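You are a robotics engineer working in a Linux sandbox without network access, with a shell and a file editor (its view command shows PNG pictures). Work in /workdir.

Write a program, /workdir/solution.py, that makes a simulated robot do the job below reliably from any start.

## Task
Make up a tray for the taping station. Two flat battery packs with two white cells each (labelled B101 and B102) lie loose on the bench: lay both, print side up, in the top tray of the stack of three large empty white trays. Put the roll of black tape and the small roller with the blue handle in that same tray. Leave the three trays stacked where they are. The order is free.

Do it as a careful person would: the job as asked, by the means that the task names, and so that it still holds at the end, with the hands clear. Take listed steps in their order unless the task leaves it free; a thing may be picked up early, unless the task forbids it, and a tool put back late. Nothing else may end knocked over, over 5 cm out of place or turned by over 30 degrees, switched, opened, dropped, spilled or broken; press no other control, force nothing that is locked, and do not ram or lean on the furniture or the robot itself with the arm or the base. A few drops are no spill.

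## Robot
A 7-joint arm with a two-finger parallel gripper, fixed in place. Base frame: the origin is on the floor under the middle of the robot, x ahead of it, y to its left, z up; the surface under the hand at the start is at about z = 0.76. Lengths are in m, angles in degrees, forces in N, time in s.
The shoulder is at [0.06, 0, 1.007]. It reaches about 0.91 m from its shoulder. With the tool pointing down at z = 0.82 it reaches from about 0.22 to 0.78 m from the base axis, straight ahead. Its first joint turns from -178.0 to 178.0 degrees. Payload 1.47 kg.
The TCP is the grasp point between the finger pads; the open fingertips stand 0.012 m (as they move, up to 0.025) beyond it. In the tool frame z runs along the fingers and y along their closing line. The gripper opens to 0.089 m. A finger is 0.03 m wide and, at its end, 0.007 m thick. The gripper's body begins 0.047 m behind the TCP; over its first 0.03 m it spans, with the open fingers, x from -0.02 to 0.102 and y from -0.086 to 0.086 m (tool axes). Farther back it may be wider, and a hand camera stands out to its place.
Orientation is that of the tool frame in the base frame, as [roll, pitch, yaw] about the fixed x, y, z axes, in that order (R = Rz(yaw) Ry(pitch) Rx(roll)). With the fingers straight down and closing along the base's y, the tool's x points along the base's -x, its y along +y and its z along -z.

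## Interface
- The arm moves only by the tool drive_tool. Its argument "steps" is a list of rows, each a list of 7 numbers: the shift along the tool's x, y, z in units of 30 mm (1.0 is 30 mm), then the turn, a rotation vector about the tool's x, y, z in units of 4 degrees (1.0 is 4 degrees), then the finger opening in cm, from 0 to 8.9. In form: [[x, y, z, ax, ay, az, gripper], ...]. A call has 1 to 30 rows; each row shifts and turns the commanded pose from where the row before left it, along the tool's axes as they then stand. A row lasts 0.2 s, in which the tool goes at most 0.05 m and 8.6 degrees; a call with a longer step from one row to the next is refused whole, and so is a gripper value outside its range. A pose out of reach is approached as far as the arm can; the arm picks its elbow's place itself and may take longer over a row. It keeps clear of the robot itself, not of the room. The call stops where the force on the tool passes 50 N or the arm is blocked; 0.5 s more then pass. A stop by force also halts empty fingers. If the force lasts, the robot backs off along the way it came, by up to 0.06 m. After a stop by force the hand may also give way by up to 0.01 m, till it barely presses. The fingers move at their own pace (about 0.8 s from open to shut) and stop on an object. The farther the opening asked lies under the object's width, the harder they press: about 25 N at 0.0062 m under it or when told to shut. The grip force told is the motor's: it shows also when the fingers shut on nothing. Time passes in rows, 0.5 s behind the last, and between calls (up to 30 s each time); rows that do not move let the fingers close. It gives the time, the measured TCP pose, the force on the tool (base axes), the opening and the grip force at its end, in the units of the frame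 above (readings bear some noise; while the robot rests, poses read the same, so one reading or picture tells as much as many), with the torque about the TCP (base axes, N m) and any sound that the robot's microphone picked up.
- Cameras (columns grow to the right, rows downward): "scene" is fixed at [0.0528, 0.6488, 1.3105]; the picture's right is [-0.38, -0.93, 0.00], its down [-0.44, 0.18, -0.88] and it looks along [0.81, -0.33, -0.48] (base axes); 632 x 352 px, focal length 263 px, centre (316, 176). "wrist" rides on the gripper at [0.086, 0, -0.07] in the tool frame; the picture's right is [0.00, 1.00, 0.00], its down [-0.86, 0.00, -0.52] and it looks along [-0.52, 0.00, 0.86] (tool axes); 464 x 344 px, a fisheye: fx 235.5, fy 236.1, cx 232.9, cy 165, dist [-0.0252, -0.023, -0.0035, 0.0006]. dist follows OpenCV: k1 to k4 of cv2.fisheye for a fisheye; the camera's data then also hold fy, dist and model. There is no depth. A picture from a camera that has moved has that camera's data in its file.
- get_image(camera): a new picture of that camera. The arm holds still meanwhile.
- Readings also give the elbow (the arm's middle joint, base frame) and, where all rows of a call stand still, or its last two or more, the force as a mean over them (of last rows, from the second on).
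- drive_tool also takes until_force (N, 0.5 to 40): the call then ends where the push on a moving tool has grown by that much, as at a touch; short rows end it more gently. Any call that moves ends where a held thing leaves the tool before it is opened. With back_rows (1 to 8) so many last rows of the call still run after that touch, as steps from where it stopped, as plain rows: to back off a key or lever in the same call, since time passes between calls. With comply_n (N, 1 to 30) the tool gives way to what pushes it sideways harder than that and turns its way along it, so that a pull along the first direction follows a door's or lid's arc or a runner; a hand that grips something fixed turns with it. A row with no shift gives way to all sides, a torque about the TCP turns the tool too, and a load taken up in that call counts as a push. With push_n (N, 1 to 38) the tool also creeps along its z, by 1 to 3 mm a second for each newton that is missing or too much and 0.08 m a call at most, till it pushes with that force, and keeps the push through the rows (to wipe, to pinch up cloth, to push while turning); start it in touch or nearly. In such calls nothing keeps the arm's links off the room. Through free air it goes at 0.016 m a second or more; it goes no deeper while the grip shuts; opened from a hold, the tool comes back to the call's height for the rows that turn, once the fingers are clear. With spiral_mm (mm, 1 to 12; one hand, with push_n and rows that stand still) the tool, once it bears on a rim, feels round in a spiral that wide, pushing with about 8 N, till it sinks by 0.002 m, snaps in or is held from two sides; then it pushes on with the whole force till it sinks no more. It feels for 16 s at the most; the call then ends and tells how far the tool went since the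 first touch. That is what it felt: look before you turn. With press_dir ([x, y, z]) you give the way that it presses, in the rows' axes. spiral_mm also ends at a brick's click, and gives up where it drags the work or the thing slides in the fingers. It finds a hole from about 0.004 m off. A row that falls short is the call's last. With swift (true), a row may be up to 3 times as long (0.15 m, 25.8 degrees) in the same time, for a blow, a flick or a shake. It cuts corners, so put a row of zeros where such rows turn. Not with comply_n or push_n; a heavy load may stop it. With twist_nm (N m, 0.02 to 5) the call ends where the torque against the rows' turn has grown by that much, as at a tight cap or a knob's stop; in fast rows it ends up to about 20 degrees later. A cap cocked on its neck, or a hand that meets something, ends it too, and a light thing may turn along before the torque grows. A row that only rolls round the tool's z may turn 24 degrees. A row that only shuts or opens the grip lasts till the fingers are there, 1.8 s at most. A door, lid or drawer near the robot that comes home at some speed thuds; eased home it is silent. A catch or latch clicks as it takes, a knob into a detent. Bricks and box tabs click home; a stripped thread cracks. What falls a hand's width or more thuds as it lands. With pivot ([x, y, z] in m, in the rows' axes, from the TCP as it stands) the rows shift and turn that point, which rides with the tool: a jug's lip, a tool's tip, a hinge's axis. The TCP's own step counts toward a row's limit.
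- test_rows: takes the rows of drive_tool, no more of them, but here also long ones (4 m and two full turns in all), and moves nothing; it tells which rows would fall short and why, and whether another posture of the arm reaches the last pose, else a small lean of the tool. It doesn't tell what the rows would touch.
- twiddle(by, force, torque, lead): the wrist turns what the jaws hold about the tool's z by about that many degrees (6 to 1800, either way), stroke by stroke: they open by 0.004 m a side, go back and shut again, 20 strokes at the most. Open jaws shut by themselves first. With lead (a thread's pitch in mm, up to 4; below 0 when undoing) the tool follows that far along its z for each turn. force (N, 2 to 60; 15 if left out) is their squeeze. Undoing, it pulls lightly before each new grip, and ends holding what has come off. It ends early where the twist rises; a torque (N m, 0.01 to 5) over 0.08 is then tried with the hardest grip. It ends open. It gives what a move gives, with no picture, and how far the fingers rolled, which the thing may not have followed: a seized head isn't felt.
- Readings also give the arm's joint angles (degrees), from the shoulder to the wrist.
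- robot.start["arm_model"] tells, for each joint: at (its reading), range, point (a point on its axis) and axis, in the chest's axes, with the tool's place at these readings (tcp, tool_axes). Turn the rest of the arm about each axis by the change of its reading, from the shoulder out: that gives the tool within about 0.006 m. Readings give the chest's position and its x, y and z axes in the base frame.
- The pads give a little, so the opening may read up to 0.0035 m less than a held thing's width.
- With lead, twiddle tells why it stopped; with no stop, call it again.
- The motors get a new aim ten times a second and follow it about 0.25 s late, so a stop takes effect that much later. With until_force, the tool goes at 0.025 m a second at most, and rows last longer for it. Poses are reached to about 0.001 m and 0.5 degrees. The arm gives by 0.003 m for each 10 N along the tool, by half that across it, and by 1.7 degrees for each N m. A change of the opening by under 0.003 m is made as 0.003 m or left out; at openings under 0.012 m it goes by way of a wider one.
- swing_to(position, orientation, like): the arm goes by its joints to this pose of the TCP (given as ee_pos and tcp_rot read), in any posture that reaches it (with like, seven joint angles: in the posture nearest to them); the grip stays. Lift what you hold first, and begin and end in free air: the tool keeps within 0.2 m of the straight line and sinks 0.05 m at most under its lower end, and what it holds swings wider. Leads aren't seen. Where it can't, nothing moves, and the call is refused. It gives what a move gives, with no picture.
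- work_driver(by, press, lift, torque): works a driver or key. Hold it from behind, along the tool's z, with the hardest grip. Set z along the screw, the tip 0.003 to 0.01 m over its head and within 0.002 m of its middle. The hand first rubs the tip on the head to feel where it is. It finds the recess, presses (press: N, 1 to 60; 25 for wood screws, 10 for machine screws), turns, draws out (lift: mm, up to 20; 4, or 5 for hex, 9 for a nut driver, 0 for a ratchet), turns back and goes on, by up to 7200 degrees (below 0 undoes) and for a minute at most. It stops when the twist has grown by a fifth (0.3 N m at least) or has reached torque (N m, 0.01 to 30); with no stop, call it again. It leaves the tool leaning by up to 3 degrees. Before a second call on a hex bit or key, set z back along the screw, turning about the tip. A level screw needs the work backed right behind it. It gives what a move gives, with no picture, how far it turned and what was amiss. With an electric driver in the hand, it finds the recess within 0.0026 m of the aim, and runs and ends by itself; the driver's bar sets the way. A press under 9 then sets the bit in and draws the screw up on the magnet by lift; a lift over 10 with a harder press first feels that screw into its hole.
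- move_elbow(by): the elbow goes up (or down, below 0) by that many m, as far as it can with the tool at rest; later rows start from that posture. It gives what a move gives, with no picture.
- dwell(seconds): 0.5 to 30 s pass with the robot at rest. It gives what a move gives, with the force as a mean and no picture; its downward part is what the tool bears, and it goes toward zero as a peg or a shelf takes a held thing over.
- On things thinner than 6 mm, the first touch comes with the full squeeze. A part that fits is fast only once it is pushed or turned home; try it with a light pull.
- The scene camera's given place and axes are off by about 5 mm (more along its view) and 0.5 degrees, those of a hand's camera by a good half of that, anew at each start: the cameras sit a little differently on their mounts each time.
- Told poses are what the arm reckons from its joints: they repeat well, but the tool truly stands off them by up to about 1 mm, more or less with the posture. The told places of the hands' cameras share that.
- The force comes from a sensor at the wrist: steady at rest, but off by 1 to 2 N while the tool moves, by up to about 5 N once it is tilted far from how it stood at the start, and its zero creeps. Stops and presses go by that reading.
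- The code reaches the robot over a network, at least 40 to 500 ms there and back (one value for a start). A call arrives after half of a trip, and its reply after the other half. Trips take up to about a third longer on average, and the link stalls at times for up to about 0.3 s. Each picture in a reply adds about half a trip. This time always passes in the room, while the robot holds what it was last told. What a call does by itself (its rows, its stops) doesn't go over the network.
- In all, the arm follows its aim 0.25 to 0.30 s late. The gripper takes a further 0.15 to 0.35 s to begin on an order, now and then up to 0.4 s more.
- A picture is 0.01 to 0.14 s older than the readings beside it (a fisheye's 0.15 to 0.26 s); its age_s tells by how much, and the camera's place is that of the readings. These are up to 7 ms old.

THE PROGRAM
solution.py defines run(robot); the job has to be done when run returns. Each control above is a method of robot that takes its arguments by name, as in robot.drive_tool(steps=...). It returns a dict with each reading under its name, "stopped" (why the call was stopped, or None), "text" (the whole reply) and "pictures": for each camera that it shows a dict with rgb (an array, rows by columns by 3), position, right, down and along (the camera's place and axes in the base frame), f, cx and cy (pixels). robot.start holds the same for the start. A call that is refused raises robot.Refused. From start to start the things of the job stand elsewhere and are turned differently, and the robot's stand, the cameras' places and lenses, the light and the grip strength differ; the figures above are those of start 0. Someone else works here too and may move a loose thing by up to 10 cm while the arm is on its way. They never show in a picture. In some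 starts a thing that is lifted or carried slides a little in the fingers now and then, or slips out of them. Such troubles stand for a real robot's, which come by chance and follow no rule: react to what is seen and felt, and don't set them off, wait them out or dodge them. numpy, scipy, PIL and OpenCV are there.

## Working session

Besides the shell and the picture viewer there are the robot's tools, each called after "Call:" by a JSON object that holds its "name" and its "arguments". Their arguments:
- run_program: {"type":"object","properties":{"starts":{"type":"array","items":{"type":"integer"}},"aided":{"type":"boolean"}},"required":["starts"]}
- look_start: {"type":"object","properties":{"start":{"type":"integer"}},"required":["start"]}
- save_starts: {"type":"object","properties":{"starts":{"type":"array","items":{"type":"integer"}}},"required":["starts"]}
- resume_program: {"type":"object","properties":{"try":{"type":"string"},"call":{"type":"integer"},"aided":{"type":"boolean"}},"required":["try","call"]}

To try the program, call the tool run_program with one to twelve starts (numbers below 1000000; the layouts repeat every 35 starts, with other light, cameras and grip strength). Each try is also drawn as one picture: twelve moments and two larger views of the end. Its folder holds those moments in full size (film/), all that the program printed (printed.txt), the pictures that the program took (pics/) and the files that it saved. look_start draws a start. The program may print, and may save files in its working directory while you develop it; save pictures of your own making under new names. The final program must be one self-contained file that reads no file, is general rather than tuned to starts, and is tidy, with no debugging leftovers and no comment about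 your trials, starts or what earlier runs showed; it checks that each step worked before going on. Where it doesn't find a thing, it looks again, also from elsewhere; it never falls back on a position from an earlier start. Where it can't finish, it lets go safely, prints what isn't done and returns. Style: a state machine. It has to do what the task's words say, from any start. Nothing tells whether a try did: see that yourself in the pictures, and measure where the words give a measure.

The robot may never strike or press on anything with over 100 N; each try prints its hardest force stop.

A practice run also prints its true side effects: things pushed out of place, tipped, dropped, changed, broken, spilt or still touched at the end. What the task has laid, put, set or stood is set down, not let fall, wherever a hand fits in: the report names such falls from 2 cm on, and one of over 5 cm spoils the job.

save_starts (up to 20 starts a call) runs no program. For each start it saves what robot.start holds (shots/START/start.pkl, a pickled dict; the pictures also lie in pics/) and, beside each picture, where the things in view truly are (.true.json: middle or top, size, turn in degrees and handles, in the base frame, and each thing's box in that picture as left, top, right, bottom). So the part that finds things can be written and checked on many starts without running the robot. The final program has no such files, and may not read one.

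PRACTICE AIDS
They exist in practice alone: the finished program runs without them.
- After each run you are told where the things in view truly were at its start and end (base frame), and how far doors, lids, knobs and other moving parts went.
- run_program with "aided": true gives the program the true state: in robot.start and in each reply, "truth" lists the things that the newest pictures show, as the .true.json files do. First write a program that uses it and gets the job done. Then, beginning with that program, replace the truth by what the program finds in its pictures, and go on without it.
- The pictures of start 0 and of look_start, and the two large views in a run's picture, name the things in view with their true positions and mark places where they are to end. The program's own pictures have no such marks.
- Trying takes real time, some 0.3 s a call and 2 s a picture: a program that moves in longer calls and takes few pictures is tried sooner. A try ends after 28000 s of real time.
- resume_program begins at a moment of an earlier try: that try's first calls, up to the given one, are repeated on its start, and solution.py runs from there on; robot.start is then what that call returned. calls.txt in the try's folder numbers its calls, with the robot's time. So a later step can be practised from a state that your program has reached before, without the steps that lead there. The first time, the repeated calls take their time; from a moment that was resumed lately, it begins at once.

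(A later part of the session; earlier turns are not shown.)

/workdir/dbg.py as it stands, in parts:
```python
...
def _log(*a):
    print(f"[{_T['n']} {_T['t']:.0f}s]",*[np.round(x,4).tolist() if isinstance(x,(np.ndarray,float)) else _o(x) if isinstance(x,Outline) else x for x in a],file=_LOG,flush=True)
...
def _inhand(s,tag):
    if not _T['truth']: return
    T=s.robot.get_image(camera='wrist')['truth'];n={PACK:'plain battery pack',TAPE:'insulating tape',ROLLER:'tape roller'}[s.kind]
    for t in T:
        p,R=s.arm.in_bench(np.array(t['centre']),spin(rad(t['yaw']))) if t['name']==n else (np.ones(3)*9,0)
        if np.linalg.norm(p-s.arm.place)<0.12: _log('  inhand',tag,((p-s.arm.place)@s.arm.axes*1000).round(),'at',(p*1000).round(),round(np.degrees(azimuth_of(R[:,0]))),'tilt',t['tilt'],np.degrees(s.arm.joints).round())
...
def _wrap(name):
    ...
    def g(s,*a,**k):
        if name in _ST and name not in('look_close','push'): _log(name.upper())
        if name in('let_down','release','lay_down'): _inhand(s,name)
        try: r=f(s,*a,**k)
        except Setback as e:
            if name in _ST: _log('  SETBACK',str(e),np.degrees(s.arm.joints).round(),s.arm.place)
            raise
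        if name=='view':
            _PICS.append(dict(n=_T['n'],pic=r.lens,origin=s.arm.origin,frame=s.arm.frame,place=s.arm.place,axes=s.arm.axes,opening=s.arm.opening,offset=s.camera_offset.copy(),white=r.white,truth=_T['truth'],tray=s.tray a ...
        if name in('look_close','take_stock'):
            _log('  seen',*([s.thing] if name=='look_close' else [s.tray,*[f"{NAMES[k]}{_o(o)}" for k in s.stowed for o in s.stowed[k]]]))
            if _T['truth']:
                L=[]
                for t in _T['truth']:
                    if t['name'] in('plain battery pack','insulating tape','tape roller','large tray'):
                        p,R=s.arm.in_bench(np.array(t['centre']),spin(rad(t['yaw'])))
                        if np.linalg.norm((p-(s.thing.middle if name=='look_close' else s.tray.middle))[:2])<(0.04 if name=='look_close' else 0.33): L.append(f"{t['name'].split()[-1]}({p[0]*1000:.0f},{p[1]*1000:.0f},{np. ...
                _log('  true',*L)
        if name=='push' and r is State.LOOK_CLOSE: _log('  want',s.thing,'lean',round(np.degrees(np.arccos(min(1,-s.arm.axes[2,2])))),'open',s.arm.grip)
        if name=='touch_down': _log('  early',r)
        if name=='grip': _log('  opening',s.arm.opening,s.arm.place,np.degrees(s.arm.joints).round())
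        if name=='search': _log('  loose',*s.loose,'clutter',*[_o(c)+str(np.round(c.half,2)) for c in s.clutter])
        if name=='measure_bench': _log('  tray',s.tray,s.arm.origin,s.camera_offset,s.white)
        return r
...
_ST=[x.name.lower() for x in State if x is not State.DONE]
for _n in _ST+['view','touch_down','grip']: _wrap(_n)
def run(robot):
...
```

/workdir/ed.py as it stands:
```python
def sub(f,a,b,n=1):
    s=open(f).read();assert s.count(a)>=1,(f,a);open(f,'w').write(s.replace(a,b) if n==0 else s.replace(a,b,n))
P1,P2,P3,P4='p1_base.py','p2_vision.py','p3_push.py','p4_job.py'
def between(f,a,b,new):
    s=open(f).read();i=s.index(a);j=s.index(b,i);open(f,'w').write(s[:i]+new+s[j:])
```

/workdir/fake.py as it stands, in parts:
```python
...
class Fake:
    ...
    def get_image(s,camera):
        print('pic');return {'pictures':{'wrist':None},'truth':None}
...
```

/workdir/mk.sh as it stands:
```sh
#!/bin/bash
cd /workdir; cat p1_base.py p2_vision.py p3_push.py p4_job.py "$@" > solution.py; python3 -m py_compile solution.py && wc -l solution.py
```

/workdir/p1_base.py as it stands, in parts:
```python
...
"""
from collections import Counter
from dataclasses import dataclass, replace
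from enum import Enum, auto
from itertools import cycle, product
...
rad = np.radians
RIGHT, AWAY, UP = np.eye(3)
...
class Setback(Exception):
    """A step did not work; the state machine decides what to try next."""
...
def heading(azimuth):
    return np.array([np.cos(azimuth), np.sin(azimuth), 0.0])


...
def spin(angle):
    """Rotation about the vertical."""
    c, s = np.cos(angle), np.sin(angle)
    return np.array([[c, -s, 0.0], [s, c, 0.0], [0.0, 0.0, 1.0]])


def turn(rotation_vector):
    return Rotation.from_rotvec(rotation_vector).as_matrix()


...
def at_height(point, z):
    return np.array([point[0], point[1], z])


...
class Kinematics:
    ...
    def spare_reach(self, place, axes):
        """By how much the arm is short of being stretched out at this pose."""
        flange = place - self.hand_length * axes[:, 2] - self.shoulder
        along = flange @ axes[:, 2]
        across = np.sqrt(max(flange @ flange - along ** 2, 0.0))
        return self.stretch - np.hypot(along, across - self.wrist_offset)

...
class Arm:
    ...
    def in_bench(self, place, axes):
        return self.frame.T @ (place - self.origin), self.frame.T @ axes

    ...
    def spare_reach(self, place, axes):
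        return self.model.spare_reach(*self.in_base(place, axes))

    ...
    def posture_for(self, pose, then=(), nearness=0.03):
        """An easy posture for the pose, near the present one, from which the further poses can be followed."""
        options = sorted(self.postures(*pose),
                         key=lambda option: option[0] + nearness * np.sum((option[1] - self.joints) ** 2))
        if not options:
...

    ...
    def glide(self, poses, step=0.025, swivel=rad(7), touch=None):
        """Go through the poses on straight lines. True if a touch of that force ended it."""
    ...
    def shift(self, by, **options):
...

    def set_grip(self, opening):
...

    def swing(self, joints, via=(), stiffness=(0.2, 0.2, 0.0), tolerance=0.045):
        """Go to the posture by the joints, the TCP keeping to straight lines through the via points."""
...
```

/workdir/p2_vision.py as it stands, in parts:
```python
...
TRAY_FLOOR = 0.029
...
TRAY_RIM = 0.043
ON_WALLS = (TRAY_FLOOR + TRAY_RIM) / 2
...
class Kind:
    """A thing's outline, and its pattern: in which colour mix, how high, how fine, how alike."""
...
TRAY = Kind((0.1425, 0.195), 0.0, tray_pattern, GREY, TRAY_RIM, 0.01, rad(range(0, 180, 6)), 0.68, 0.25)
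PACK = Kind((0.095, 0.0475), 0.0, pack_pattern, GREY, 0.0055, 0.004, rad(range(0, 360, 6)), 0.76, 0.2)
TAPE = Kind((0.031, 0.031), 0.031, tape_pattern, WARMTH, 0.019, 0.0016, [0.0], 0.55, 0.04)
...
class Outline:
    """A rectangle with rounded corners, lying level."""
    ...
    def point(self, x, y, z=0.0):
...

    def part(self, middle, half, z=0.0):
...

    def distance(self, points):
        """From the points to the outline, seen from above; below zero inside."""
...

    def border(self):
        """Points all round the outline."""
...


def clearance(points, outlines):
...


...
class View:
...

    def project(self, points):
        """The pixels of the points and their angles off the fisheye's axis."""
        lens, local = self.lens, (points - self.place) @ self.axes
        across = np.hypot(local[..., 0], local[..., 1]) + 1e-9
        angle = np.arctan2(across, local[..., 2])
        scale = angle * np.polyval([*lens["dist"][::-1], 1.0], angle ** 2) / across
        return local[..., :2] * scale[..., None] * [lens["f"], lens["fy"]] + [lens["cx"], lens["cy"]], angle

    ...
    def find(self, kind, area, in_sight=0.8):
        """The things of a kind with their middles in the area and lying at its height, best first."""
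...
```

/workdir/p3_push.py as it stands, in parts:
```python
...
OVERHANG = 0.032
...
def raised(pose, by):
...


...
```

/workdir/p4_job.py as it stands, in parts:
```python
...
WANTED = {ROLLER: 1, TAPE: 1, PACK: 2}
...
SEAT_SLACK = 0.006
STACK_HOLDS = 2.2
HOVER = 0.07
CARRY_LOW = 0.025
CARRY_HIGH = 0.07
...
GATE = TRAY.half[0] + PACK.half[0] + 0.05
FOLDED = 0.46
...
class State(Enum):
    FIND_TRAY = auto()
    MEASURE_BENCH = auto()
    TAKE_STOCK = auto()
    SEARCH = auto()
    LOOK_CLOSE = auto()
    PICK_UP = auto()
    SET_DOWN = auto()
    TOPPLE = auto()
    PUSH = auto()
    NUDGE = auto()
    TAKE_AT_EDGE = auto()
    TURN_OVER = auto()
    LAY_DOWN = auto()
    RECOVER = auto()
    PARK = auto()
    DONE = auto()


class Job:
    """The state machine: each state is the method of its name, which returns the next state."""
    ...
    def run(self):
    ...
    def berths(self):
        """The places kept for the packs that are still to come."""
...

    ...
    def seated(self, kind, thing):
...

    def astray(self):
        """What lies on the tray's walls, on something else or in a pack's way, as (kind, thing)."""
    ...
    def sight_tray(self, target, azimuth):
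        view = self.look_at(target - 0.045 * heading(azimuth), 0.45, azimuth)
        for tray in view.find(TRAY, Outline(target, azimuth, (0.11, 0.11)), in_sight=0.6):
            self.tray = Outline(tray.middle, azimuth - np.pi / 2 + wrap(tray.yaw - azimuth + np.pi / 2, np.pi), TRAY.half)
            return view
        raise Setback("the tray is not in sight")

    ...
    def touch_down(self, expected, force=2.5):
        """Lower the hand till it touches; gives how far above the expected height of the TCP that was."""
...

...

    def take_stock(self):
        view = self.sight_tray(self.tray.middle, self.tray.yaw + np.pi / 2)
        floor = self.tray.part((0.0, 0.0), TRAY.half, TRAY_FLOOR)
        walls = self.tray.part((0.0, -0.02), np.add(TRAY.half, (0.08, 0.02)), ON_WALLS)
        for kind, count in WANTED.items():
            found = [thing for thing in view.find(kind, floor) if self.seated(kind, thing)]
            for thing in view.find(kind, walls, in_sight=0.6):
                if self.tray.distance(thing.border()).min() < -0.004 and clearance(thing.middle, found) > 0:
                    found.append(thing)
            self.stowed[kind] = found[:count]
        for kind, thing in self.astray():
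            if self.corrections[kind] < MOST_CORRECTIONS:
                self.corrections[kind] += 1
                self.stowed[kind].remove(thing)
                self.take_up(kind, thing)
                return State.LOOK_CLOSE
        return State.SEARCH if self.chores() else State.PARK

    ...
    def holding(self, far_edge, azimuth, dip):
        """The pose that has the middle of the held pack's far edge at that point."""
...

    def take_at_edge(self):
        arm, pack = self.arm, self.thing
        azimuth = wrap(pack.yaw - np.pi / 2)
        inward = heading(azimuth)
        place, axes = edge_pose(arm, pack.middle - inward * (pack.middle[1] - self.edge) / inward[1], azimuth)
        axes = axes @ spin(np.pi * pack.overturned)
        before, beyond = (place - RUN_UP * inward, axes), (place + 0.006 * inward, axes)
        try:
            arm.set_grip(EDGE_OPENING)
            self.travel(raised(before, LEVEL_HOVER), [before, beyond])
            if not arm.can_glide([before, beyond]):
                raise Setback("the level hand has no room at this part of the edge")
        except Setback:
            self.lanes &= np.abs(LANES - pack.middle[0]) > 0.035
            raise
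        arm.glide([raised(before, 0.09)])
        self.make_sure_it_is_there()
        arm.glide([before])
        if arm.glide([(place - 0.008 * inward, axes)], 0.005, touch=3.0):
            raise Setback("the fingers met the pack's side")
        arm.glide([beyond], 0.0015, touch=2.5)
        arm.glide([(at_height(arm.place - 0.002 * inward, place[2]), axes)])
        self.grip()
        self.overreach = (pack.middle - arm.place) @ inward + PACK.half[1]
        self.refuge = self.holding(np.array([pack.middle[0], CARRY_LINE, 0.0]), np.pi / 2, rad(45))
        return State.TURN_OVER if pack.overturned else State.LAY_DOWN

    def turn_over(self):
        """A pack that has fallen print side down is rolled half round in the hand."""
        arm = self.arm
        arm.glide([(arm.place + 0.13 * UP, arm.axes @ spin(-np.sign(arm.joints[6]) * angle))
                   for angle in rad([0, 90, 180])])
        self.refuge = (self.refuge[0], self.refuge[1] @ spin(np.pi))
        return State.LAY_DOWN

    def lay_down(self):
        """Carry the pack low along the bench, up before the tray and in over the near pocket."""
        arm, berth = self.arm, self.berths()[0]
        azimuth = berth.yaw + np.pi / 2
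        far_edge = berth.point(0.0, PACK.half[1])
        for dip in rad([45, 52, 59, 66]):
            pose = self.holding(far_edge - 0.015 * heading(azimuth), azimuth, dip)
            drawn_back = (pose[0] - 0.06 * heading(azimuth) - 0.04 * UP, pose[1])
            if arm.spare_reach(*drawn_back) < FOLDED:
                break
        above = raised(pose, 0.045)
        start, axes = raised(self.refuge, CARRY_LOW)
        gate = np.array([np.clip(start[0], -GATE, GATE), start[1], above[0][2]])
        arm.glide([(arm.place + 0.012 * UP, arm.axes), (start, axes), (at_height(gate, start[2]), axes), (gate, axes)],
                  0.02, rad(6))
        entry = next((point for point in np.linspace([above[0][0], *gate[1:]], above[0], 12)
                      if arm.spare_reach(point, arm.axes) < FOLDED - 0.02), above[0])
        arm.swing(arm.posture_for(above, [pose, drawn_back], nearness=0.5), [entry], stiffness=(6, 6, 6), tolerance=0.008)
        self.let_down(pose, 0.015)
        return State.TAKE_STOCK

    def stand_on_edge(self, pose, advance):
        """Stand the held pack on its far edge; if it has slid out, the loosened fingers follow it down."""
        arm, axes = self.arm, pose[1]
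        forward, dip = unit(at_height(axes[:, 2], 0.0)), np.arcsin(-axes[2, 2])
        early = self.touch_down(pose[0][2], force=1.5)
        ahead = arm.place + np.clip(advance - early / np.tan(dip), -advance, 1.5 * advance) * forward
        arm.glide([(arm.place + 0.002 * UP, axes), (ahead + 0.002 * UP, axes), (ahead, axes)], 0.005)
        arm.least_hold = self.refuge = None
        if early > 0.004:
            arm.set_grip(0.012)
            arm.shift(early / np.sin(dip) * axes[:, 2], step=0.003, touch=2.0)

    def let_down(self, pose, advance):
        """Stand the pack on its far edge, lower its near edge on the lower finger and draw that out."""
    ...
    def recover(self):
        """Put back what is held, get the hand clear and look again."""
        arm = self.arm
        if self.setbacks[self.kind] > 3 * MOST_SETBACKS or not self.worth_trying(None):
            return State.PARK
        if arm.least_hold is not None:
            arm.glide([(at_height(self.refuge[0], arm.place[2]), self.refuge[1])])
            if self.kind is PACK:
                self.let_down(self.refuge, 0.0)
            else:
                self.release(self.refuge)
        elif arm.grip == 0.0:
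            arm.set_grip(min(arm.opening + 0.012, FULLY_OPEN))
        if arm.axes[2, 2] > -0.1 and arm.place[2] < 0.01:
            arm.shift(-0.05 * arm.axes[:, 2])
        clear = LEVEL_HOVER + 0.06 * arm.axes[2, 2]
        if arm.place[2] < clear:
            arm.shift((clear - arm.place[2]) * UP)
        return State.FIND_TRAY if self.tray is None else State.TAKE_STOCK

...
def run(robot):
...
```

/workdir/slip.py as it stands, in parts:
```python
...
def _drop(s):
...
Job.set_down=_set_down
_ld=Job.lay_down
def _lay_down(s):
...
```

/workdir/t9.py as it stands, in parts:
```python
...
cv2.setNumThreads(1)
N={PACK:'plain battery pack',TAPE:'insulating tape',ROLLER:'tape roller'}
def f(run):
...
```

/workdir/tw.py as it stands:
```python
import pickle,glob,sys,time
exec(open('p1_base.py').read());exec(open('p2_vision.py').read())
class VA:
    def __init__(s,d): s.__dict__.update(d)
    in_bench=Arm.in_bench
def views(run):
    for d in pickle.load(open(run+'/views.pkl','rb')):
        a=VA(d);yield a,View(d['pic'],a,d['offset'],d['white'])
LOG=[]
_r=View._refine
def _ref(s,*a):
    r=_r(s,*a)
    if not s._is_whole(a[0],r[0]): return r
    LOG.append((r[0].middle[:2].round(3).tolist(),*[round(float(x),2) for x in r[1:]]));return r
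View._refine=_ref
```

```bash
cd /workdir && cat > e_.py <<'E'
from ed import *
sub(P4,"    TURN_OVER = auto()\n","    TURN_OVER = auto()\n    BRING_OVER = auto()\n")
sub(P4,"State.TURN_OVER if pack.overturned else State.LAY_DOWN","State.TURN_OVER if pack.overturned else State.BRING_OVER")
between(P4,"        self.refuge = (self.refuge[0], self.refuge[1] @ spin(np.pi))","    def stand_on_edge",'''        self.refuge = (self.refuge[0], self.refuge[1] @ spin(np.pi))
        return State.BRING_OVER

    def bring_over(self):
        """Carry the pack low along the bench to the tray's side; a touch there tells how it sits in the fingers."""
        arm = self.arm
        start, axes = raised(self.refuge, CARRY_LOW)
        gate = np.array([np.clip(start[0], -GATE, GATE), *start[1:]])
        arm.glide([(arm.place + 0.012 * UP, arm.axes), (start, axes), (gate, axes)], 0.02, rad(6))
        if self.touch_down(self.refuge[0][2], force=1.5) > MOST_SLIDE:
            raise Setback("the pack has slid in the fingers")
        return State.LAY_DOWN

    def lay_down(self):
        """Lift the pack beside the tray, swing it in over the near pocket and let it down in its berth."""
        arm, berth = self.arm, self.berths()[0]
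        azimuth = berth.yaw + np.pi / 2
        far_edge = berth.point(0.0, PACK.half[1])
        for dip in rad([45, 52, 59, 66]):
            pose = self.holding(far_edge - 0.015 * heading(azimuth), azimuth, dip)
            drawn_back = (pose[0] - 0.06 * heading(azimuth) - 0.04 * UP, pose[1])
            if arm.spare_reach(*drawn_back) < FOLDED:
                break
        above = raised(pose, 0.045)
        arm.glide([(at_height(arm.place, above[0][2]), arm.axes)], 0.02)
        entry = next((point for point in np.linspace([above[0][0], *arm.place[1:]], above[0], 12)
                      if arm.spare_reach(point, arm.axes) < FOLDED - 0.02), above[0])
        posture = arm.posture_for(above, [pose, drawn_back], nearness=0.5)
        arm.swing(posture, [entry], stiffness=(6, 6, 6), tolerance=0.008)
        self.let_down(pose, 0.015)
        return State.TAKE_STOCK

''')
sub(P4,'''        """Stand the held pack on its far edge; if it has slid out, the loosened fingers follow it down."""''',
'''        """Stand the held pack on its far edge; if it has slid, square it up and follow it down with loose fingers."""''')
sub(P4,'''        if early > 0.004:
            arm.set_grip(0.012)
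            arm.shift(early / np.sin(dip) * axes[:, 2], step=0.003, touch=2.0)
''','''        home = (arm.place + early / np.sin(dip) * axes[:, 2], axes)
        if early > OVERHANG * np.sin(dip):
            arm.glide([home], 0.003, touch=7.0)
        if early > 0.004:
            arm.set_grip(0.012)
            arm.glide([home], 0.003, touch=2.0)
''')
sub(P4,"STACK_HOLDS = 2.2\n","STACK_HOLDS = 2.2\nMOST_SLIDE = 0.011\n")
sub(P4,"""            arm.glide([(at_height(self.refuge[0], arm.place[2]), self.refuge[1])])
""","""            arm.shift(0.03 * UP)
            arm.glide([(at_height(self.refuge[0], arm.place[2]), self.refuge[1])])
""")
# leaning packs
sub(P2,"""    def project(self, points):""",'''    def levelled(self, pivot, slope):
        """The view in which a plane that is turned by this rotation about the pivot lies level."""
        view = copy(self)
        view.place, view.axes = pivot + turn(-slope) @ (self.place - pivot), turn(-slope) @ self.axes
        return view

    def project(self, points):''')
sub(P1,"from collections import Counter\n","from collections import Counter\nfrom copy import copy\n")
E
python3 e_.py; cat > t11.py <<'E'
from tw import *
from multiprocessing import Pool
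cv2.setNumThreads(1)
def f(run):
    out=[]
    for a,v in views(run):
        if a.tray is None or a.opening<0.085 or not a.truth or not(abs(v.place[0])<0.08 and v.place[2]>0.38 and v.place[1]>0.15): continue
        tray=Outline(*a.tray,TRAY.half)
        T=[(a.in_bench(np.array(t['centre']),np.eye(3))[0],t['tilt'],t['yaw']) for t in a.truth if t['name']=='plain battery pack']
        T=[t for t in T if 0.11<abs(t[0][0])<0.3]
        F=[];LOG.clear()
        for side in(1,-1):
            rim=tray.point(side*TRAY.half[0],0.0,TRAY_RIM)
            F+=v.levelled(rim,side*rad(17)*heading(tray.yaw+np.pi/2)).find(PACK,tray.part((side*0.19,-0.08),(0.05,0.1),TRAY_RIM),0.6)
        if F or any(t[1]>8 and t[1]<170 for t in T): out.append(f"{run[5:]} {a.n} T{[(p[:2].round(3).tolist(),tl,y+90) for p,tl,y in T]} F{[(o.middle[:2].round(3).tolist(),round(np.degrees(o.yaw))) for o in F]} {[l[1] for l in LOG]}")
    return out[:5]
print('\n'.join(sum(Pool(8).map(f,[r for g in sys.argv[1:] for r in glob.glob(g)]),[])))
E
OMP_NUM_THREADS=1 python3 t11.py 'runs/02[23457]*'
```

```text
022_start8 197 T[([-0.168, 0.13], 19, 191.0)] F[([-0.167, 0.134], 190)] [0.96]
022_start8 208 T[([-0.168, 0.13], 19, 191.0)] F[([-0.169, 0.134], 190)] [0.96]
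022_start8 219 T[([-0.168, 0.13], 19, 191.0)] F[([-0.17, 0.145], 10)] [0.97]
022_start8 230 T[([-0.168, 0.13], 19, 191.0)] F[([-0.168, 0.134], 190)] [0.96]
022_start8 241 T[([-0.168, 0.13], 19, 191.0)] F[([-0.17, 0.145], 10)] [0.97]
024_start24 322 T[([-0.198, 0.21], 15, 215.0)] F[([-0.21, 0.222], 34)] [0.96]
024_start24 339 T[([-0.239, 0.187], 13, 210.0)] F[([-0.25, 0.184], 211)] [0.92]
024_start24 345 T[([-0.239, 0.187], 13, 210.0)] F[([-0.249, 0.185], 211)] [0.92]
024_start24 357 T[([-0.24, 0.187], 10, 211.0)] F[([-0.247, 0.185], 212)] [0.91]
024_start24 363 T[([-0.24, 0.187], 10, 211.0)] F[([-0.248, 0.185], 212)] [0.92]
022_start29 22 T[([0.272, 0.142], 0, 141.0)] F[([0.253, 0.146], 89)] [0.92]
027_start6 25 T[([0.263, 0.093], 0, -80.0)] F[([0.238, 0.098], 94)] [0.97]
027_start6 42 T[([0.263, 0.093], 0, -80.0)] F[([0.236, 0.097], 94)] [0.97]
027_start6 58 T[([0.263, 0.093], 0, -80.0)] F[([0.236, 0.097], 94)] [0.97]
024_start27 265 T[([-0.201, 0.134], 23, 204.0)] F[([-0.21, 0.144], 20)] [0.89]
024_start27 287 T[([-0.201, 0.134], 23, 204.0)] F[([-0.211, 0.144], 20)] [0.88]
022_start1 264 T[([-0.205, 0.121], 15, 195.0)] F[([-0.206, 0.132], 15)] [0.95]
022_start1 277 T[([-0.242, 0.113], 9, 191.0)] F[] []
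022_start1 289 T[([-0.242, 0.113], 9, 191.0)] F[] []
022_start1 301 T[([-0.242, 0.113], 9, 191.0)] F[] []
022_start1 313 T[([-0.242, 0.113], 9, 191.0)] F[] []
025_start6 25 T[([0.264, 0.093], 0, -80.0)] F[([0.237, 0.098], 94)] [0.97]
025_start6 37 T[([0.264, 0.093], 0, -80.0)] F[([0.238, 0.098], 94)] [0.97]
022_start0 316 T[([-0.168, 0.125], 19, 192.0)] F[([-0.165, 0.126], 192)] [0.94]
022_start0 332 T[([-0.168, 0.125], 19, 192.0)] F[([-0.167, 0.137], 11)] [0.95]
022_start0 343 T[([-0.168, 0.125], 19, 192.0)] F[([-0.167, 0.137], 11)] [0.95]
022_start0 354 T[([-0.168, 0.125], 19, 192.0)] F[([-0.167, 0.137], 11)] [0.95]
022_start0 365 T[([-0.168, 0.125], 19, 192.0)] F[([-0.167, 0.137], 11)] [0.95]
025_start24 89 T[([0.291, 0.107], 0, -71.0)] F[([0.254, 0.101], 96)] [0.86]
027_start23 85 T[([0.189, 0.128], 17, 170.0)] F[([0.186, 0.144], 350)] [0.95]
027_start23 102 T[([0.189, 0.128], 17, 170.0)] F[([0.188, 0.142], 350)] [0.95]
027_start23 118 T[([0.195, 0.128], 16, 170.0)] F[([0.192, 0.132], 170)] [0.96]
027_start23 224 T[([0.265, 0.13], 16, 184.0)] F[] []
027_start23 226 T[([0.265, 0.13], 16, 184.0)] F[] []
```

```bash
cd /workdir && cat > e_.py <<'E'
from ed import *
between(P4,"    def take_stock(self):","        for kind, thing in self.astray():\n            if self.corr",'''    def on_the_walls(self, view, kind):
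        """The things of a kind that lie over the tray's walls or, in a pack's case, lean on one of its sides."""
        tray = self.tray
        things = view.find(kind, tray.part((0.0, -0.02), np.add(TRAY.half, (0.08, 0.02)), ON_WALLS), in_sight=0.6)
        for side in (1, -1) if kind is PACK else ():
            slope = side * rad(17) * heading(tray.yaw + np.pi / 2)
            flank = tray.part((side * (TRAY.half[0] + 0.05), -0.08), (0.05, 0.1), TRAY_RIM)
            things += view.levelled(tray.point(side * TRAY.half[0], 0.0, TRAY_RIM), slope).find(kind, flank)
        return [thing for thing in things if tray.distance(thing.border()).min() < -0.004]

    def take_stock(self):
        """See what lies in the tray, and how."""
        view = self.sight_tray(self.tray.middle, self.tray.yaw + np.pi / 2)
        floor = self.tray.part((0.0, 0.0), TRAY.half, TRAY_FLOOR)
        for kind, count in WANTED.items():
            found = [thing for thing in view.find(kind, floor) if self.seated(kind, thing)]
            for thing in self.on_the_walls(view, kind):
                if clearance(thing.middle, found) > 0:
                    found.append(thing)
            self.stowed[kind] = found[:count]
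''')
sub(P4,"view.find(TRAY, Outline(target, azimuth, (0.11, 0.11)), in_sight=0.6)","view.find(FILLED_TRAY, Outline(target, azimuth, (0.11, 0.11)), in_sight=0.6)")
sub(P2,"PACK = Kind(","FILLED_TRAY = replace(TRAY, likeness=0.55)\nPACK = Kind(")
# harness
sub('dbg.py',"if name in('let_down','release','lay_down'): _inhand(s,name)","if name in('let_down','lay_down'): _inhand(s,name)")
sub('dbg.py',"_ST+['view','touch_down','grip']","_ST+['view','touch_down','grip','let_down']")
s=open('slip.py').read()
s=s[:s.index("_ld=Job.lay_down")]+'''_bo=Job.bring_over
def _bring_over(s):
    a=s.arm
    if 'slide' in _MODE:
        _MODE.remove('slide');a.glide([(a.place+0.012*UP,a.axes),raised(s.refuge,_RNG.uniform(0.012,0.02))],0.02,rad(6))
        h=a.least_hold;a.least_hold=None;a.set_grip(0.009);a.shift(-np.sign(a.place[0])*_RNG.uniform(0,0.04)*RIGHT);a.least_hold=h;_log('  FORCED slide');a.set_grip(0.0)
    return _bo(s)
Job.bring_over=_bring_over
_ld=Job.lay_down
def _lay_down(s):
    a=s.arm
    if PACK not in _MODE: return _ld(s)
    _MODE.remove(PACK)
    def swing(*x,**k):
        a.glide([(np.array([np.sign(a.place[0])*_RNG.uniform(0.15,0.22),a.place[1]+0.02,a.place[2]]),a.axes)]);_drop(s)
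    a.swing=swing
    try: return _ld(s)
    finally: del a.swing
Job.lay_down=_lay_down
_run=run
def run(robot):
    global _RNG,_MODE
    _RNG=np.random.default_rng(int(_h.md5(robot.start['pictures']['wrist']['rgb'].tobytes()).hexdigest()[:8],16))
    _MODE=[PACK,'slide','slide'];_run(robot)
'''
open('slip.py','w').write(s)
E
python3 e_.py; ./mk.sh dbg.py slip.py
```

```text
1664 solution.py
```

Call:
{"name": "run_program", "arguments": {"starts": [23,17,22,28,30], "aided": true}}

```text
start 23: the program ran to its end; ended at 785 s after 420 calls; force stops 1, the hardest at 50 N; side effects: none; picture: runs/030_start23/film.png
truly, at the start (base frame, m): plain battery pack middle [0.61, 0.353, 0.763], turned -23.0 degrees; large tray middle [0.765, -0.095, 0.794], turned -90.0 degrees; plain battery pack middle [0.568, -0.542, 0.763], turned 129.0 degrees; insulating tape middle [0.661, 0.141, 0.769], turned -29.0 degrees; tape roller middle [0.671, -0.346, 0.769], turned 110.0 degrees; roller wheel middle [0.648, -0.285, 0.772], turned to -0.0 degrees (shut 0.0, open 360.0); lead of pack b one zero one middle [0.472, -0.525, 0.762], turned to -0.9 degrees (shut 0.0, open 90.0); laid tape strip middle [0.504, -0.527, 0.766], turned 129.0 degrees
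truly, at the end (base frame, m): plain battery pack middle [0.712, -0.072, 0.792], turned 90.0 degrees; large tray middle [0.765, -0.095, 0.794], turned -90.0 degrees; plain battery pack middle [0.899, -0.07, 0.792], turned 90.0 degrees; insulating tape middle [0.809, -0.049, 0.798], turned -86.0 degrees; tape roller middle [0.856, -0.193, 0.798], turned -180.0 degrees; laid tape strip middle [0.672, -0.02, 0.795], turned 90.0 degrees; lead of pack b one zero two middle [0.649, 0.002, 0.791], turned to -0.3 degrees (shut 0.0, open 90.0); large battery tray middle [0.765, -0.095, 0.781], turned -90.0 degrees; roller wheel middle [0.791, -0.193, 0.802], turned to -0.3 degrees (shut 0.0, open 360.0); large battery tray middle [0.765, -0.095, 0.768], turned -90.0 degrees; lead of pack b one zero one middle [0.836, 0.005, 0.791], turned to -1.2 degrees (shut 0.0, open 90.0); laid tape strip middle [0.859, -0.018, 0.795], turned 90.0 degrees; tape strip middle [0.782, -0.272, 0.761], turned -89.0 degrees; tape strip middle [0.8, -0.271, 0.761], turned -89.0 degrees; tape strip middle [0.818, -0.271, 0.761], turned -89.0 degrees; tape strip middle [0.836, -0.27, 0.761], turned -89.0 degrees
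truly, parts that move: roller wheel turns from 0 (shut) to 360 (open) degrees: -0 at the start, -0.3 to 0.3 on the way, -0.3 at the end; lead of pack b one zero one turns from 0 (shut) to 90 (open) degrees: -0.9 at the start, -5 to -0.6 on the way, -1.2 at the end; right margin of the tape sheet turns from 0 (shut) to 90 (open) degrees: -0 at the start, -0 to -0 on the way, -0 at the end; left margin of the tape sheet turns from 0 (shut) to 90 (open) degrees: -0 at the start, -0 to -0 on the way, -0 at the end; probe clamp lever turns from -3 (shut) to 80 (open) degrees: 80 at the start, 80 to 80 on the way, 80 at the end; tester power switch turns from 0 (shut) to 90 (open) degrees: 0 at the start, 0 to 0 on the way, 0 at the end; lead of pack b one zero two turns from 0 (shut) to 90 (open) degrees: -0.9 at the start, -3.3 to 2.4 on the way, -0.3 at the end; lead of pack b one zero seven turns from 0 (shut) to 90 (open) degrees: -0.4 at the start, -0.4 to -0.4 on the way, -0.4 at the end
LAY_DOWN: forced
PUSH: the battery pack is no longer where it was seen
PICK_UP: the fingers did not get the roll of tape
BRING_OVER: the hand did not get there (stopped in row 17: the force on the tool passed its limit at 50 N (the readings are from after the stop); the commanded pose is now the measured one)
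RECOVER: it slipped out of the fingers
The tray is made up.

start 17: the program ran to its end; ended at 567 s after 310 calls; force stops 0; side effects: none; picture: runs/030_start17/film.png
truly, at the start (base frame, m): plain battery pack middle [0.525, 0.359, 0.763], turned 36.0 degrees; large tray middle [0.715, -0.045, 0.794], turned -90.0 degrees; plain battery pack middle [0.577, -0.63, 0.763], turned -24.0 degrees; insulating tape middle [0.616, 0.201, 0.769], turned 163.0 degrees; tape roller middle [0.571, -0.367, 0.769], turned -23.0 degrees; large battery tray middle [0.715, -0.045, 0.781], turned -90.0 degrees; large battery tray middle [0.715, -0.045, 0.768], turned -90.0 degrees
truly, at the end (base frame, m): plain battery pack middle [0.663, -0.019, 0.792], turned 89.0 degrees; large tray middle [0.715, -0.042, 0.794], turned -91.0 degrees; plain battery pack middle [0.849, -0.024, 0.792], turned 89.0 degrees; insulating tape middle [0.76, -0.011, 0.798], turned 142.0 degrees; tape roller middle [0.803, -0.144, 0.798], turned 0.0 degrees; laid tape strip middle [0.624, 0.034, 0.795], turned 89.0 degrees; large battery tray middle [0.715, -0.042, 0.781], turned -91.0 degrees; large battery tray middle [0.715, -0.042, 0.768], turned -91.0 degrees; lead of pack b one zero one middle [0.788, 0.051, 0.791], turned to -1.2 degrees (shut 0.0, open 90.0); laid tape strip middle [0.811, 0.029, 0.795], turned 89.0 degrees; tape strip middle [0.732, -0.222, 0.761], turned -89.0 degrees; roller wheel middle [0.868, -0.144, 0.801], turned to 0.7 degrees (shut 0.0, open 360.0); tape strip middle [0.75, -0.221, 0.761], turned -89.0 degrees; tape strip middle [0.768, -0.221, 0.761], turned -89.0 degrees; tape strip middle [0.786, -0.22, 0.761], turned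 -89.0 degrees; tape strip middle [0.804, -0.22, 0.761], turned -89.0 degrees
truly, parts that move: roller wheel turns from 0 (shut) to 360 (open) degrees: -0 at the start, -0.4 to 0.7 on the way, 0.7 at the end; lead of pack b one zero one turns from 0 (shut) to 90 (open) degrees: -0.9 at the start, -5.2 to -0.8 on the way, -1.2 at the end; right margin of the tape sheet turns from 0 (shut) to 90 (open) degrees: -0 at the start, -0 to -0 on the way, -0 at the end; left margin of the tape sheet turns from 0 (shut) to 90 (open) degrees: -0 at the start, -0 to -0 on the way, -0 at the end; probe clamp lever turns from -3 (shut) to 80 (open) degrees: 80 at the start, 80 to 80 on the way, 80 at the end; tester start button slides from 0 (shut) to 4 (open) mm: -0 at the start, -0 to -0 on the way, -0 at the end; lead of pack b one zero two turns from 0 (shut) to 90 (open) degrees: -0.9 at the start, -2.6 to -0.8 on the way, -1.2 at the end; lead of pack b one zero seven turns from 0 (shut) to 90 (open) degrees: -0.4 at the start, -0.4 to -0.4 on the way, -0.4 at the end
LAY_DOWN: forced
The tray is made up.

start 22: the program ran to its end; ended at 689 s after 371 calls; force stops 0; side effects: none; picture: runs/030_start22/film.png
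truly, at the start (base frame, m): plain battery pack middle [0.616, 0.424, 0.763], turned -160.0 degrees; large tray middle [0.765, -0.045, 0.794], turned -90.0 degrees; plain battery pack middle [0.677, -0.478, 0.763], turned -91.0 degrees; insulating tape middle [0.686, 0.213, 0.769], turned 36.0 degrees; tape roller middle [0.546, -0.358, 0.769], turned -62.0 degrees; laid tape strip middle [0.581, 0.369, 0.766], turned -160.0 degrees
truly, at the end (base frame, m): plain battery pack middle [0.709, -0.022, 0.792], turned 90.0 degrees; large tray middle [0.765, -0.045, 0.794], turned -90.0 degrees; plain battery pack middle [0.899, -0.021, 0.792], turned 90.0 degrees; insulating tape middle [0.809, -0.003, 0.798], turned 17.0 degrees; tape roller middle [0.855, -0.14, 0.798], turned -2.0 degrees; laid tape strip middle [0.669, 0.03, 0.795], turned 90.0 degrees; lead of pack b one zero two middle [0.646, 0.052, 0.791], turned to -1.2 degrees (shut 0.0, open 90.0); large battery tray middle [0.765, -0.045, 0.781], turned -90.0 degrees; large battery tray middle [0.765, -0.045, 0.768], turned -90.0 degrees; lead of pack b one zero one middle [0.836, 0.053, 0.791], turned to -1.2 degrees (shut 0.0, open 90.0); laid tape strip middle [0.859, 0.031, 0.795], turned 90.0 degrees; tape strip middle [0.782, -0.222, 0.761], turned -89.0 degrees; roller wheel middle [0.92, -0.142, 0.801], turned to 2.4 degrees (shut 0.0, open 360.0); tape strip middle [0.8, -0.221, 0.761], turned -89.0 degrees; tape strip middle [0.818, -0.221, 0.761], turned -89.0 degrees; tape strip middle [0.836, -0.22, 0.761], turned -89.0 degrees
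truly, parts that move: roller wheel turns from 0 (shut) to 360 (open) degrees: -0 at the start, -0 to 2.8 on the way, 2.4 at the end; lead of pack b one zero one turns from 0 (shut) to 90 (open) degrees: -0.9 at the start, -5.4 to 2.4 on the way, -1.2 at the end; right margin of the tape sheet turns from 0 (shut) to 90 (open) degrees: -0 at the start, -0 to -0 on the way, -0 at the end; left margin of the tape sheet turns from 0 (shut) to 90 (open) degrees: -0 at the start, -0 to -0 on the way, -0 at the end; probe clamp lever turns from -3 (shut) to 80 (open) degrees: 80 at the start, 80 to 80 on the way, 80 at the end; lead of pack b one zero two turns from 0 (shut) to 90 (open) degrees: -0.9 at the start, -1.4 to -0.9 on the way, -1.2 at the end; lead of pack b one zero seven turns from 0 (shut) to 90 (open) degrees: -0.4 at the start, -0.4 to -0.4 on the way, -0.4 at the end; left margin of the part-used tape sheet turns from 0 (shut) to 90 (open) degrees: -0 at the start, -0 to -0 on the way, -0 at the end
LAY_DOWN: forced
The tray is made up.

start 28: the program ran to its end; ended at 729 s after 348 calls; force stops 0; side effects: none; picture: runs/030_start28/film.png
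truly, at the start (base frame, m): plain battery pack middle [0.53, 0.26, 0.763], turned -90.0 degrees; large tray middle [0.715, -0.045, 0.794], turned -90.0 degrees; plain battery pack middle [0.566, -0.442, 0.763], turned -88.0 degrees; insulating tape middle [0.642, 0.28, 0.769], turned 147.0 degrees; tape roller middle [0.695, -0.411, 0.769], turned -71.0 degrees; lead of pack b one zero two middle [0.593, 0.186, 0.762], turned to -0.9 degrees (shut 0.0, open 90.0); laid tape strip middle [0.57, 0.208, 0.766], turned -90.0 degrees; large battery tray middle [0.715, -0.045, 0.781], turned -90.0 degrees; large battery tray middle [0.715, -0.045, 0.768], turned -90.0 degrees; tape strip middle [0.732, -0.222, 0.761], turned -89.0 degrees
truly, at the end (base frame, m): plain battery pack middle [0.663, -0.02, 0.792], turned 90.0 degrees; large tray middle [0.715, -0.045, 0.794], turned -90.0 degrees; plain battery pack middle [0.85, -0.017, 0.792], turned 90.0 degrees; insulating tape middle [0.761, -0.002, 0.798], turned 121.0 degrees; tape roller middle [0.806, -0.142, 0.798], turned 0.0 degrees; laid tape strip middle [0.624, 0.032, 0.795], turned 90.0 degrees; large battery tray middle [0.715, -0.045, 0.781], turned -90.0 degrees; large battery tray middle [0.715, -0.045, 0.768], turned -90.0 degrees; lead of pack b one zero one middle [0.788, 0.057, 0.791], turned to -1.2 degrees (shut 0.0, open 90.0); laid tape strip middle [0.811, 0.035, 0.795], turned 90.0 degrees; tape strip middle [0.732, -0.222, 0.761], turned -89.0 degrees; roller wheel middle [0.871, -0.143, 0.802], turned to 0.8 degrees (shut 0.0, open 360.0); tape strip middle [0.75, -0.221, 0.761], turned -89.0 degrees; tape strip middle [0.768, -0.221, 0.761], turned -89.0 degrees; tape strip middle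 [0.786, -0.22, 0.761], turned -89.0 degrees; tape strip middle [0.804, -0.22, 0.761], turned -89.0 degrees
truly, parts that move: lead of pack b one zero two turns from 0 (shut) to 90 (open) degrees: -0.9 at the start, -3.1 to -0.4 on the way, -0.4 at the end; lead of pack b one zero one turns from 0 (shut) to 90 (open) degrees: -0.9 at the start, -3.5 to -0.3 on the way, -1.2 at the end; roller wheel turns from 0 (shut) to 360 (open) degrees: -0 at the start, -0 to 1 on the way, 0.8 at the end; right margin of the tape sheet turns from 0 (shut) to 90 (open) degrees: -0 at the start, -0 to -0 on the way, -0 at the end; probe clamp lever turns from -3 (shut) to 80 (open) degrees: 80 at the start, 80 to 80 on the way, 80 at the end; tester power switch turns from 0 (shut) to 90 (open) degrees: 0 at the start, 0 to 0 on the way, 0 at the end; tester mode dial turns from 0 (shut) to 90 (open) degrees: 0 at the start, 0 to 0 on the way, 0 at the end; left margin of the tape sheet turns from 0 (shut) to 90 (open) degrees: -0 at the start, -0 to -0 on the way, -0 at the end
LAY_DOWN: forced
The tray is made up.

start 30: the program ran to its end; ended at 576 s after 317 calls; force stops 0; side effects: none; picture: runs/030_start30/film.png
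truly, at the start (base frame, m): plain battery pack middle [0.499, 0.229, 0.763], turned 102.0 degrees; large tray middle [0.715, -0.045, 0.794], turned -90.0 degrees; plain battery pack middle [0.57, -0.388, 0.763], turned -85.0 degrees; insulating tape middle [0.644, 0.239, 0.769], turned 82.0 degrees; tape roller middle [0.656, -0.417, 0.769], turned 89.0 degrees; laid tape strip middle [0.45, 0.272, 0.766], turned 102.0 degrees; lead of pack b one zero two middle [0.422, 0.288, 0.762], turned to -0.9 degrees (shut 0.0, open 90.0); large battery tray middle [0.715, -0.045, 0.781], turned -90.0 degrees; large battery tray middle [0.715, -0.045, 0.768], turned -90.0 degrees; tape strip middle [0.732, -0.222, 0.761], turned -89.0 degrees; tape strip middle [0.75, -0.221, 0.761], turned -89.0 degrees; tape strip middle [0.768, -0.221, 0.761], turned -89.0 degrees
truly, at the end (base frame, m): plain battery pack middle [0.664, -0.019, 0.792], turned 89.0 degrees; large tray middle [0.716, -0.042, 0.794], turned -91.0 degrees; plain battery pack middle [0.85, -0.022, 0.792], turned 89.0 degrees; insulating tape middle [0.762, -0.011, 0.798], turned 54.0 degrees; tape roller middle [0.805, -0.143, 0.798], turned -180.0 degrees; laid tape strip middle [0.626, 0.034, 0.795], turned 89.0 degrees; large battery tray middle [0.716, -0.042, 0.781], turned -91.0 degrees; roller wheel middle [0.74, -0.143, 0.801], turned to 4.9 degrees (shut 0.0, open 360.0); large battery tray middle [0.716, -0.042, 0.768], turned -91.0 degrees; lead of pack b one zero one middle [0.788, 0.053, 0.791], turned to -1.1 degrees (shut 0.0, open 90.0); laid tape strip middle [0.811, 0.031, 0.795], turned 89.0 degrees; tape strip middle [0.732, -0.222, 0.761], turned -89.0 degrees; tape strip middle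 [0.75, -0.221, 0.761], turned -89.0 degrees; tape strip middle [0.768, -0.221, 0.761], turned -89.0 degrees; tape strip middle [0.786, -0.22, 0.761], turned -89.0 degrees; tape strip middle [0.804, -0.22, 0.761], turned -89.0 degrees
truly, parts that move: lead of pack b one zero two turns from 0 (shut) to 90 (open) degrees: -0.9 at the start, -2.6 to -0.9 on the way, -1.2 at the end; roller wheel turns from 0 (shut) to 360 (open) degrees: 0 at the start, 0 to 4.9 on the way, 4.9 at the end; lead of pack b one zero one turns from 0 (shut) to 90 (open) degrees: -1.1 at the start, -5.3 to -0.9 on the way, -1.1 at the end; right margin of the tape sheet turns from 0 (shut) to 90 (open) degrees: -0 at the start, -0 to -0 on the way, -0 at the end; probe clamp lever turns from -3 (shut) to 80 (open) degrees: 80 at the start, 80 to 80 on the way, 80 at the end; tester power switch turns from 0 (shut) to 90 (open) degrees: 0 at the start, 0 to 0 on the way, 0 at the end; left margin of the tape sheet turns from 0 (shut) to 90 (open) degrees: -0 at the start, -0 to -0 on the way, -0 at the end; emergency stop knob slides from 0 (shut) to 8 (open) mm: 0 at the start, 0 to 0 on the way, 0 at the end
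LAY_DOWN: forced
The tray is made up.
```

```bash
cd /workdir && grep -h -A4 "FORCED slide" runs/030*/log.txt | cut -c1-190; echo; grep -h -A9 "FORCED at" runs/030*/log.txt | grep "true pack([^)]*)$\|NUDGE\|stop"; echo; grep -B12 -A14 "passed its limit" runs/030_start23/log.txt | cut -c1-330
```

```text
[128 244s]   FORCED slide
[129 247s] BRING_OVER
[132 252s]   early 0.005
[132 252s] LAY_DOWN
[133 252s]   inhand lay_down [-1.0, 0.0, 48.0] at [288.0, 139.0, 38.0] -179 tilt 45 [-43.0, 24.0, 6.0, 118.0, 90.0, 23.0, -29.0]
--
[211 399s]   FORCED slide
[212 400s] BRING_OVER
[214 404s]   early 0.0081
[214 404s] LAY_DOWN
[215 404s]   inhand lay_down [2.0, 0.0, 55.0] at [290.0, 143.0, 36.0] -180 tilt 45 [-44.0, 23.0, 7.0, 118.0, 88.0, 23.0, -28.0]
--
[147 280s]   FORCED slide
[148 282s] BRING_OVER
[151 287s]   early 0.0008
[151 287s] LAY_DOWN
[152 287s]   inhand lay_down [-0.0, 0.0, 44.0] at [287.0, 136.0, 37.0] -179 tilt 45 [-37.0, 30.0, 4.0, 110.0, 86.0, 22.0, -23.0]
--
[250 468s]   FORCED slide
[251 469s] BRING_OVER
[254 475s]   early 0.0007
[254 475s] LAY_DOWN
[255 475s]   inhand lay_down [-0.0, 1.0, 49.0] at [287.0, 136.0, 36.0] -179 tilt 45 [-37.0, 29.0, 4.0, 110.0, 87.0, 22.0, -23.0]
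--
[75 144s]   FORCED slide
[76 146s] BRING_OVER
[79 151s]   early 0.0029
[79 151s] LAY_DOWN
[80 151s]   inhand lay_down [-1.0, -1.0, 51.0] at [287.0, 138.0, 38.0] -178 tilt 45 [-39.0, 33.0, 1.0, 104.0, 80.0, 26.0, -19.0]
--
[190 361s]   FORCED slide
[191 363s] BRING_OVER
[194 368s]   early 0.0022
[194 368s] LAY_DOWN
[195 368s]   inhand lay_down [-1.0, 1.0, 47.0] at [287.0, 137.0, 37.0] -179 tilt 45 [-39.0, 34.0, 1.0, 103.0, 80.0, 26.0, -18.0]
--
[118 252s]   FORCED slide
[119 254s] BRING_OVER
[121 259s]   early 0.0086
[121 259s] LAY_DOWN
[122 259s]   inhand lay_down [4.0, 1.0, 58.0] at [292.0, 144.0, 36.0] 180 tilt 45 [-43.0, 23.0, 6.0, 119.0, 88.0, 23.0, -28.0]
--
[207 434s]   FORCED slide
[208 436s] BRING_OVER
[210 440s]   early 0.0079
[210 440s] LAY_DOWN
[211 440s]   inhand lay_down [-2.0, 1.0, 50.0] at [286.0, 138.0, 41.0] -176 tilt 45 [-43.0, 23.0, 6.0, 119.0, 88.0, 24.0, -28.0]
--
[129 251s]   FORCED slide
[130 253s] BRING_OVER
[133 258s]   early 0.0007
[133 258s] LAY_DOWN
[134 258s]   inhand lay_down [-0.0, 0.0, 46.0] at [287.0, 136.0, 36.0] -180 tilt 45 [-45.0, 24.0, 8.0, 119.0, 90.0, 22.0, -30.0]
--
[207 388s]   FORCED slide
[208 390s] BRING_OVER
[211 394s]   early 0.0039
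[211 394s] LAY_DOWN
[212 394s]   inhand lay_down [-0.0, 0.0, 48.0] at [287.0, 138.0, 38.0] -178 tilt 45 [-44.0, 24.0, 7.0, 119.0, 90.0, 23.0, -30.0]

[143 267s]   true pack(163,147,173d z37 t20)
[143 267s] NUDGE
[162 302s]   true pack(158,142,170d z39 t21)
[162 302s] NUDGE
[90 166s]   true pack(165,153,161d z38 t20)
[90 166s] NUDGE
[132 275s]   true pack(168,148,165d z37 t19)
[132 275s] NUDGE
[144 272s]   true pack(179,133,173d z33 t18)
[144 272s] NUDGE

[304 575s]   stroke 36 2
[309 585s]   early -0.0001
[311 590s]   want (-475,71,175d) lean 0 open 0.0
[314 594s]   seen (-478,69,174d)
[314 594s]   true pack(-477,68,175d z3 t0)
[319 604s]   early -0.0001
[321 609s]   want (-478,13,-180d) lean 0 open 0.06
[324 613s]   seen (-477,12,-180d)
[324 613s]   true pack(-476,12,-180d z3 t0)
[324 613s] TAKE_AT_EDGE
[335 631s]   opening 0.0057 [-0.4772, -0.0298, 0.0028] [70.0, 50.0, -4.0, 118.0, -112.0, 82.0, 80.0]
[335 631s] BRING_OVER
[336 635s]    stop drive_tool stopped in row 17: the force on the tool passed its limit at 50 N (the [0.6084, 0.2702, 0.8522] [0.0, 0.5, -0.4] 0.006
[336 635s]   SETBACK the hand did not get there (stopped in row 17: the force on the tool passed its limit at 50 N (the readings are from after the stop); the commanded pose is now the measured one) [34.0, 23.0, -8.0, 117.0, -92.0, 16.0, 23.0] [-0.3624, 0.1056, 0.0922]
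[336 635s] RECOVER
[337 636s]   SETBACK it slipped out of the fingers [33.0, 19.0, -7.0, 118.0, -84.0, 16.0, 15.0] [-0.3627, 0.1053, 0.1207]
[337 636s] RECOVER
[339 639s] TAKE_STOCK
[343 646s]   seen (1,264,0d) roller(99,355,-89d) roll of tape(-45,307,-1d) battery pack(-24,397,180d)
[343 646s]   true tray(3,262,0d z34 t0) pack(-22,396,-180d z32 t0) tape(-43,306,4d z38 t0) roller(101,354,-90d z38 t0)
[343 646s] SEARCH
[345 650s]   loose (-372,137,-178d) clutter (-280,348,90d)[0.04 0.05] (-815,142,4d)[0.15 0.12]
[347 652s]   seen (-370,136,-178d)
[347 652s]   true pack(-369,135,-177d z3 t0)
[347 652s]   stroke 39 3
[352 663s]   early -0.0002
[354 668s]   want (-415,135,-178d) lean 0 open 0.0
[357 672s]   seen (-418,136,-179d)
```

```bash
cd /workdir && cat > probe.py <<'E'
import numpy as np
def run(robot):
    s=robot.start
    print(s['ee_pos'],s['tcp_rot'],s['ft_force'],s['torque'],s['opening'],s['joint angles'],s['stopped'])
    for c in('wrist','scene'):
        T=robot.get_image(camera=c)['truth']
    print('   ',[(t['name'][-4:],t['centre'],t['yaw'],t['tilt'],t['foot_top_z']) for t in T if t['name'] in('large tray','plain battery pack')])
E
cp probe.py solution.py
```

```text
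(no output)
```

Call:
{"name": "resume_program", "arguments": {"try": "030_start23", "call": 336, "aided": true}}

```text
start 23: the program ran to its end; ended at 636 s after 2 calls; force stops 1, the hardest at 50 N; side effects: none; picture: runs/031_start23/film.png
truly, at the start (base frame, m): plain battery pack middle [0.61, 0.353, 0.763], turned -23.0 degrees; large tray middle [0.765, -0.095, 0.794], turned -90.0 degrees; plain battery pack middle [0.568, -0.542, 0.763], turned 129.0 degrees; insulating tape middle [0.661, 0.141, 0.769], turned -29.0 degrees; tape roller middle [0.671, -0.346, 0.769], turned 110.0 degrees; roller wheel middle [0.648, -0.285, 0.772], turned to -0.0 degrees (shut 0.0, open 360.0); lead of pack b one zero one middle [0.472, -0.525, 0.762], turned to -0.9 degrees (shut 0.0, open 90.0); laid tape strip middle [0.504, -0.527, 0.766], turned 129.0 degrees
truly, at the end (base frame, m): plain battery pack middle [0.638, 0.277, 0.763], turned 93.0 degrees; large tray middle [0.765, -0.095, 0.794], turned -90.0 degrees; plain battery pack middle [0.899, -0.07, 0.792], turned 90.0 degrees; insulating tape middle [0.809, -0.049, 0.798], turned -86.0 degrees; laid tape strip middle [0.596, 0.327, 0.766], turned 93.0 degrees; lead of pack b one zero two middle [0.572, 0.348, 0.763], turned to 2.4 degrees (shut 0.0, open 90.0); carrier pad middle [0.892, 0.228, 0.771], turned -90.0 degrees; laptop base middle [0.892, 0.228, 0.788], turned -90.0 degrees; laid tape strip middle [0.859, -0.018, 0.795], turned 90.0 degrees; large battery tray middle [0.765, -0.095, 0.781], turned -90.0 degrees; large battery tray middle [0.765, -0.095, 0.768], turned -90.0 degrees
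truly, parts that move: roller wheel turns from 0 (shut) to 360 (open) degrees: -0 at the start, -0.3 to 0.3 on the way, -0.3 at the end; lead of pack b one zero one turns from 0 (shut) to 90 (open) degrees: -0.9 at the start, -5.1 to -0.6 on the way, -1.2 at the end; probe clamp lever turns from -3 (shut) to 80 (open) degrees: 80 at the start, 80 to 80 on the way, 80 at the end; lead of pack b one zero two turns from 0 (shut) to 90 (open) degrees: -0.9 at the start, -3.3 to 2.4 on the way, 2.4 at the end
[0.6083, 0.2703, 0.8523] [135.1, -0.2, 90.2] [0.0, 0.5, -0.4] [-0.05, -0.02, -0.06] 0.006 [33.6, 22.8, -7.7, 116.7, -91.8, 15.9, 23.3] stopped in row 17: the force on the tool passed its limit at 50 N (the readings are from after the stop); the commanded pose is now the measured one
    [('pack', [0.638, 0.277, 0.763], 93.0, 0, [0.76, 0.765]), ('tray', [0.765, -0.095, 0.794], -90.0, 0, [0.786, 0.803]), ('pack', [0.899, -0.07, 0.792], 90.0, 0, [0.789, 0.794])]
```

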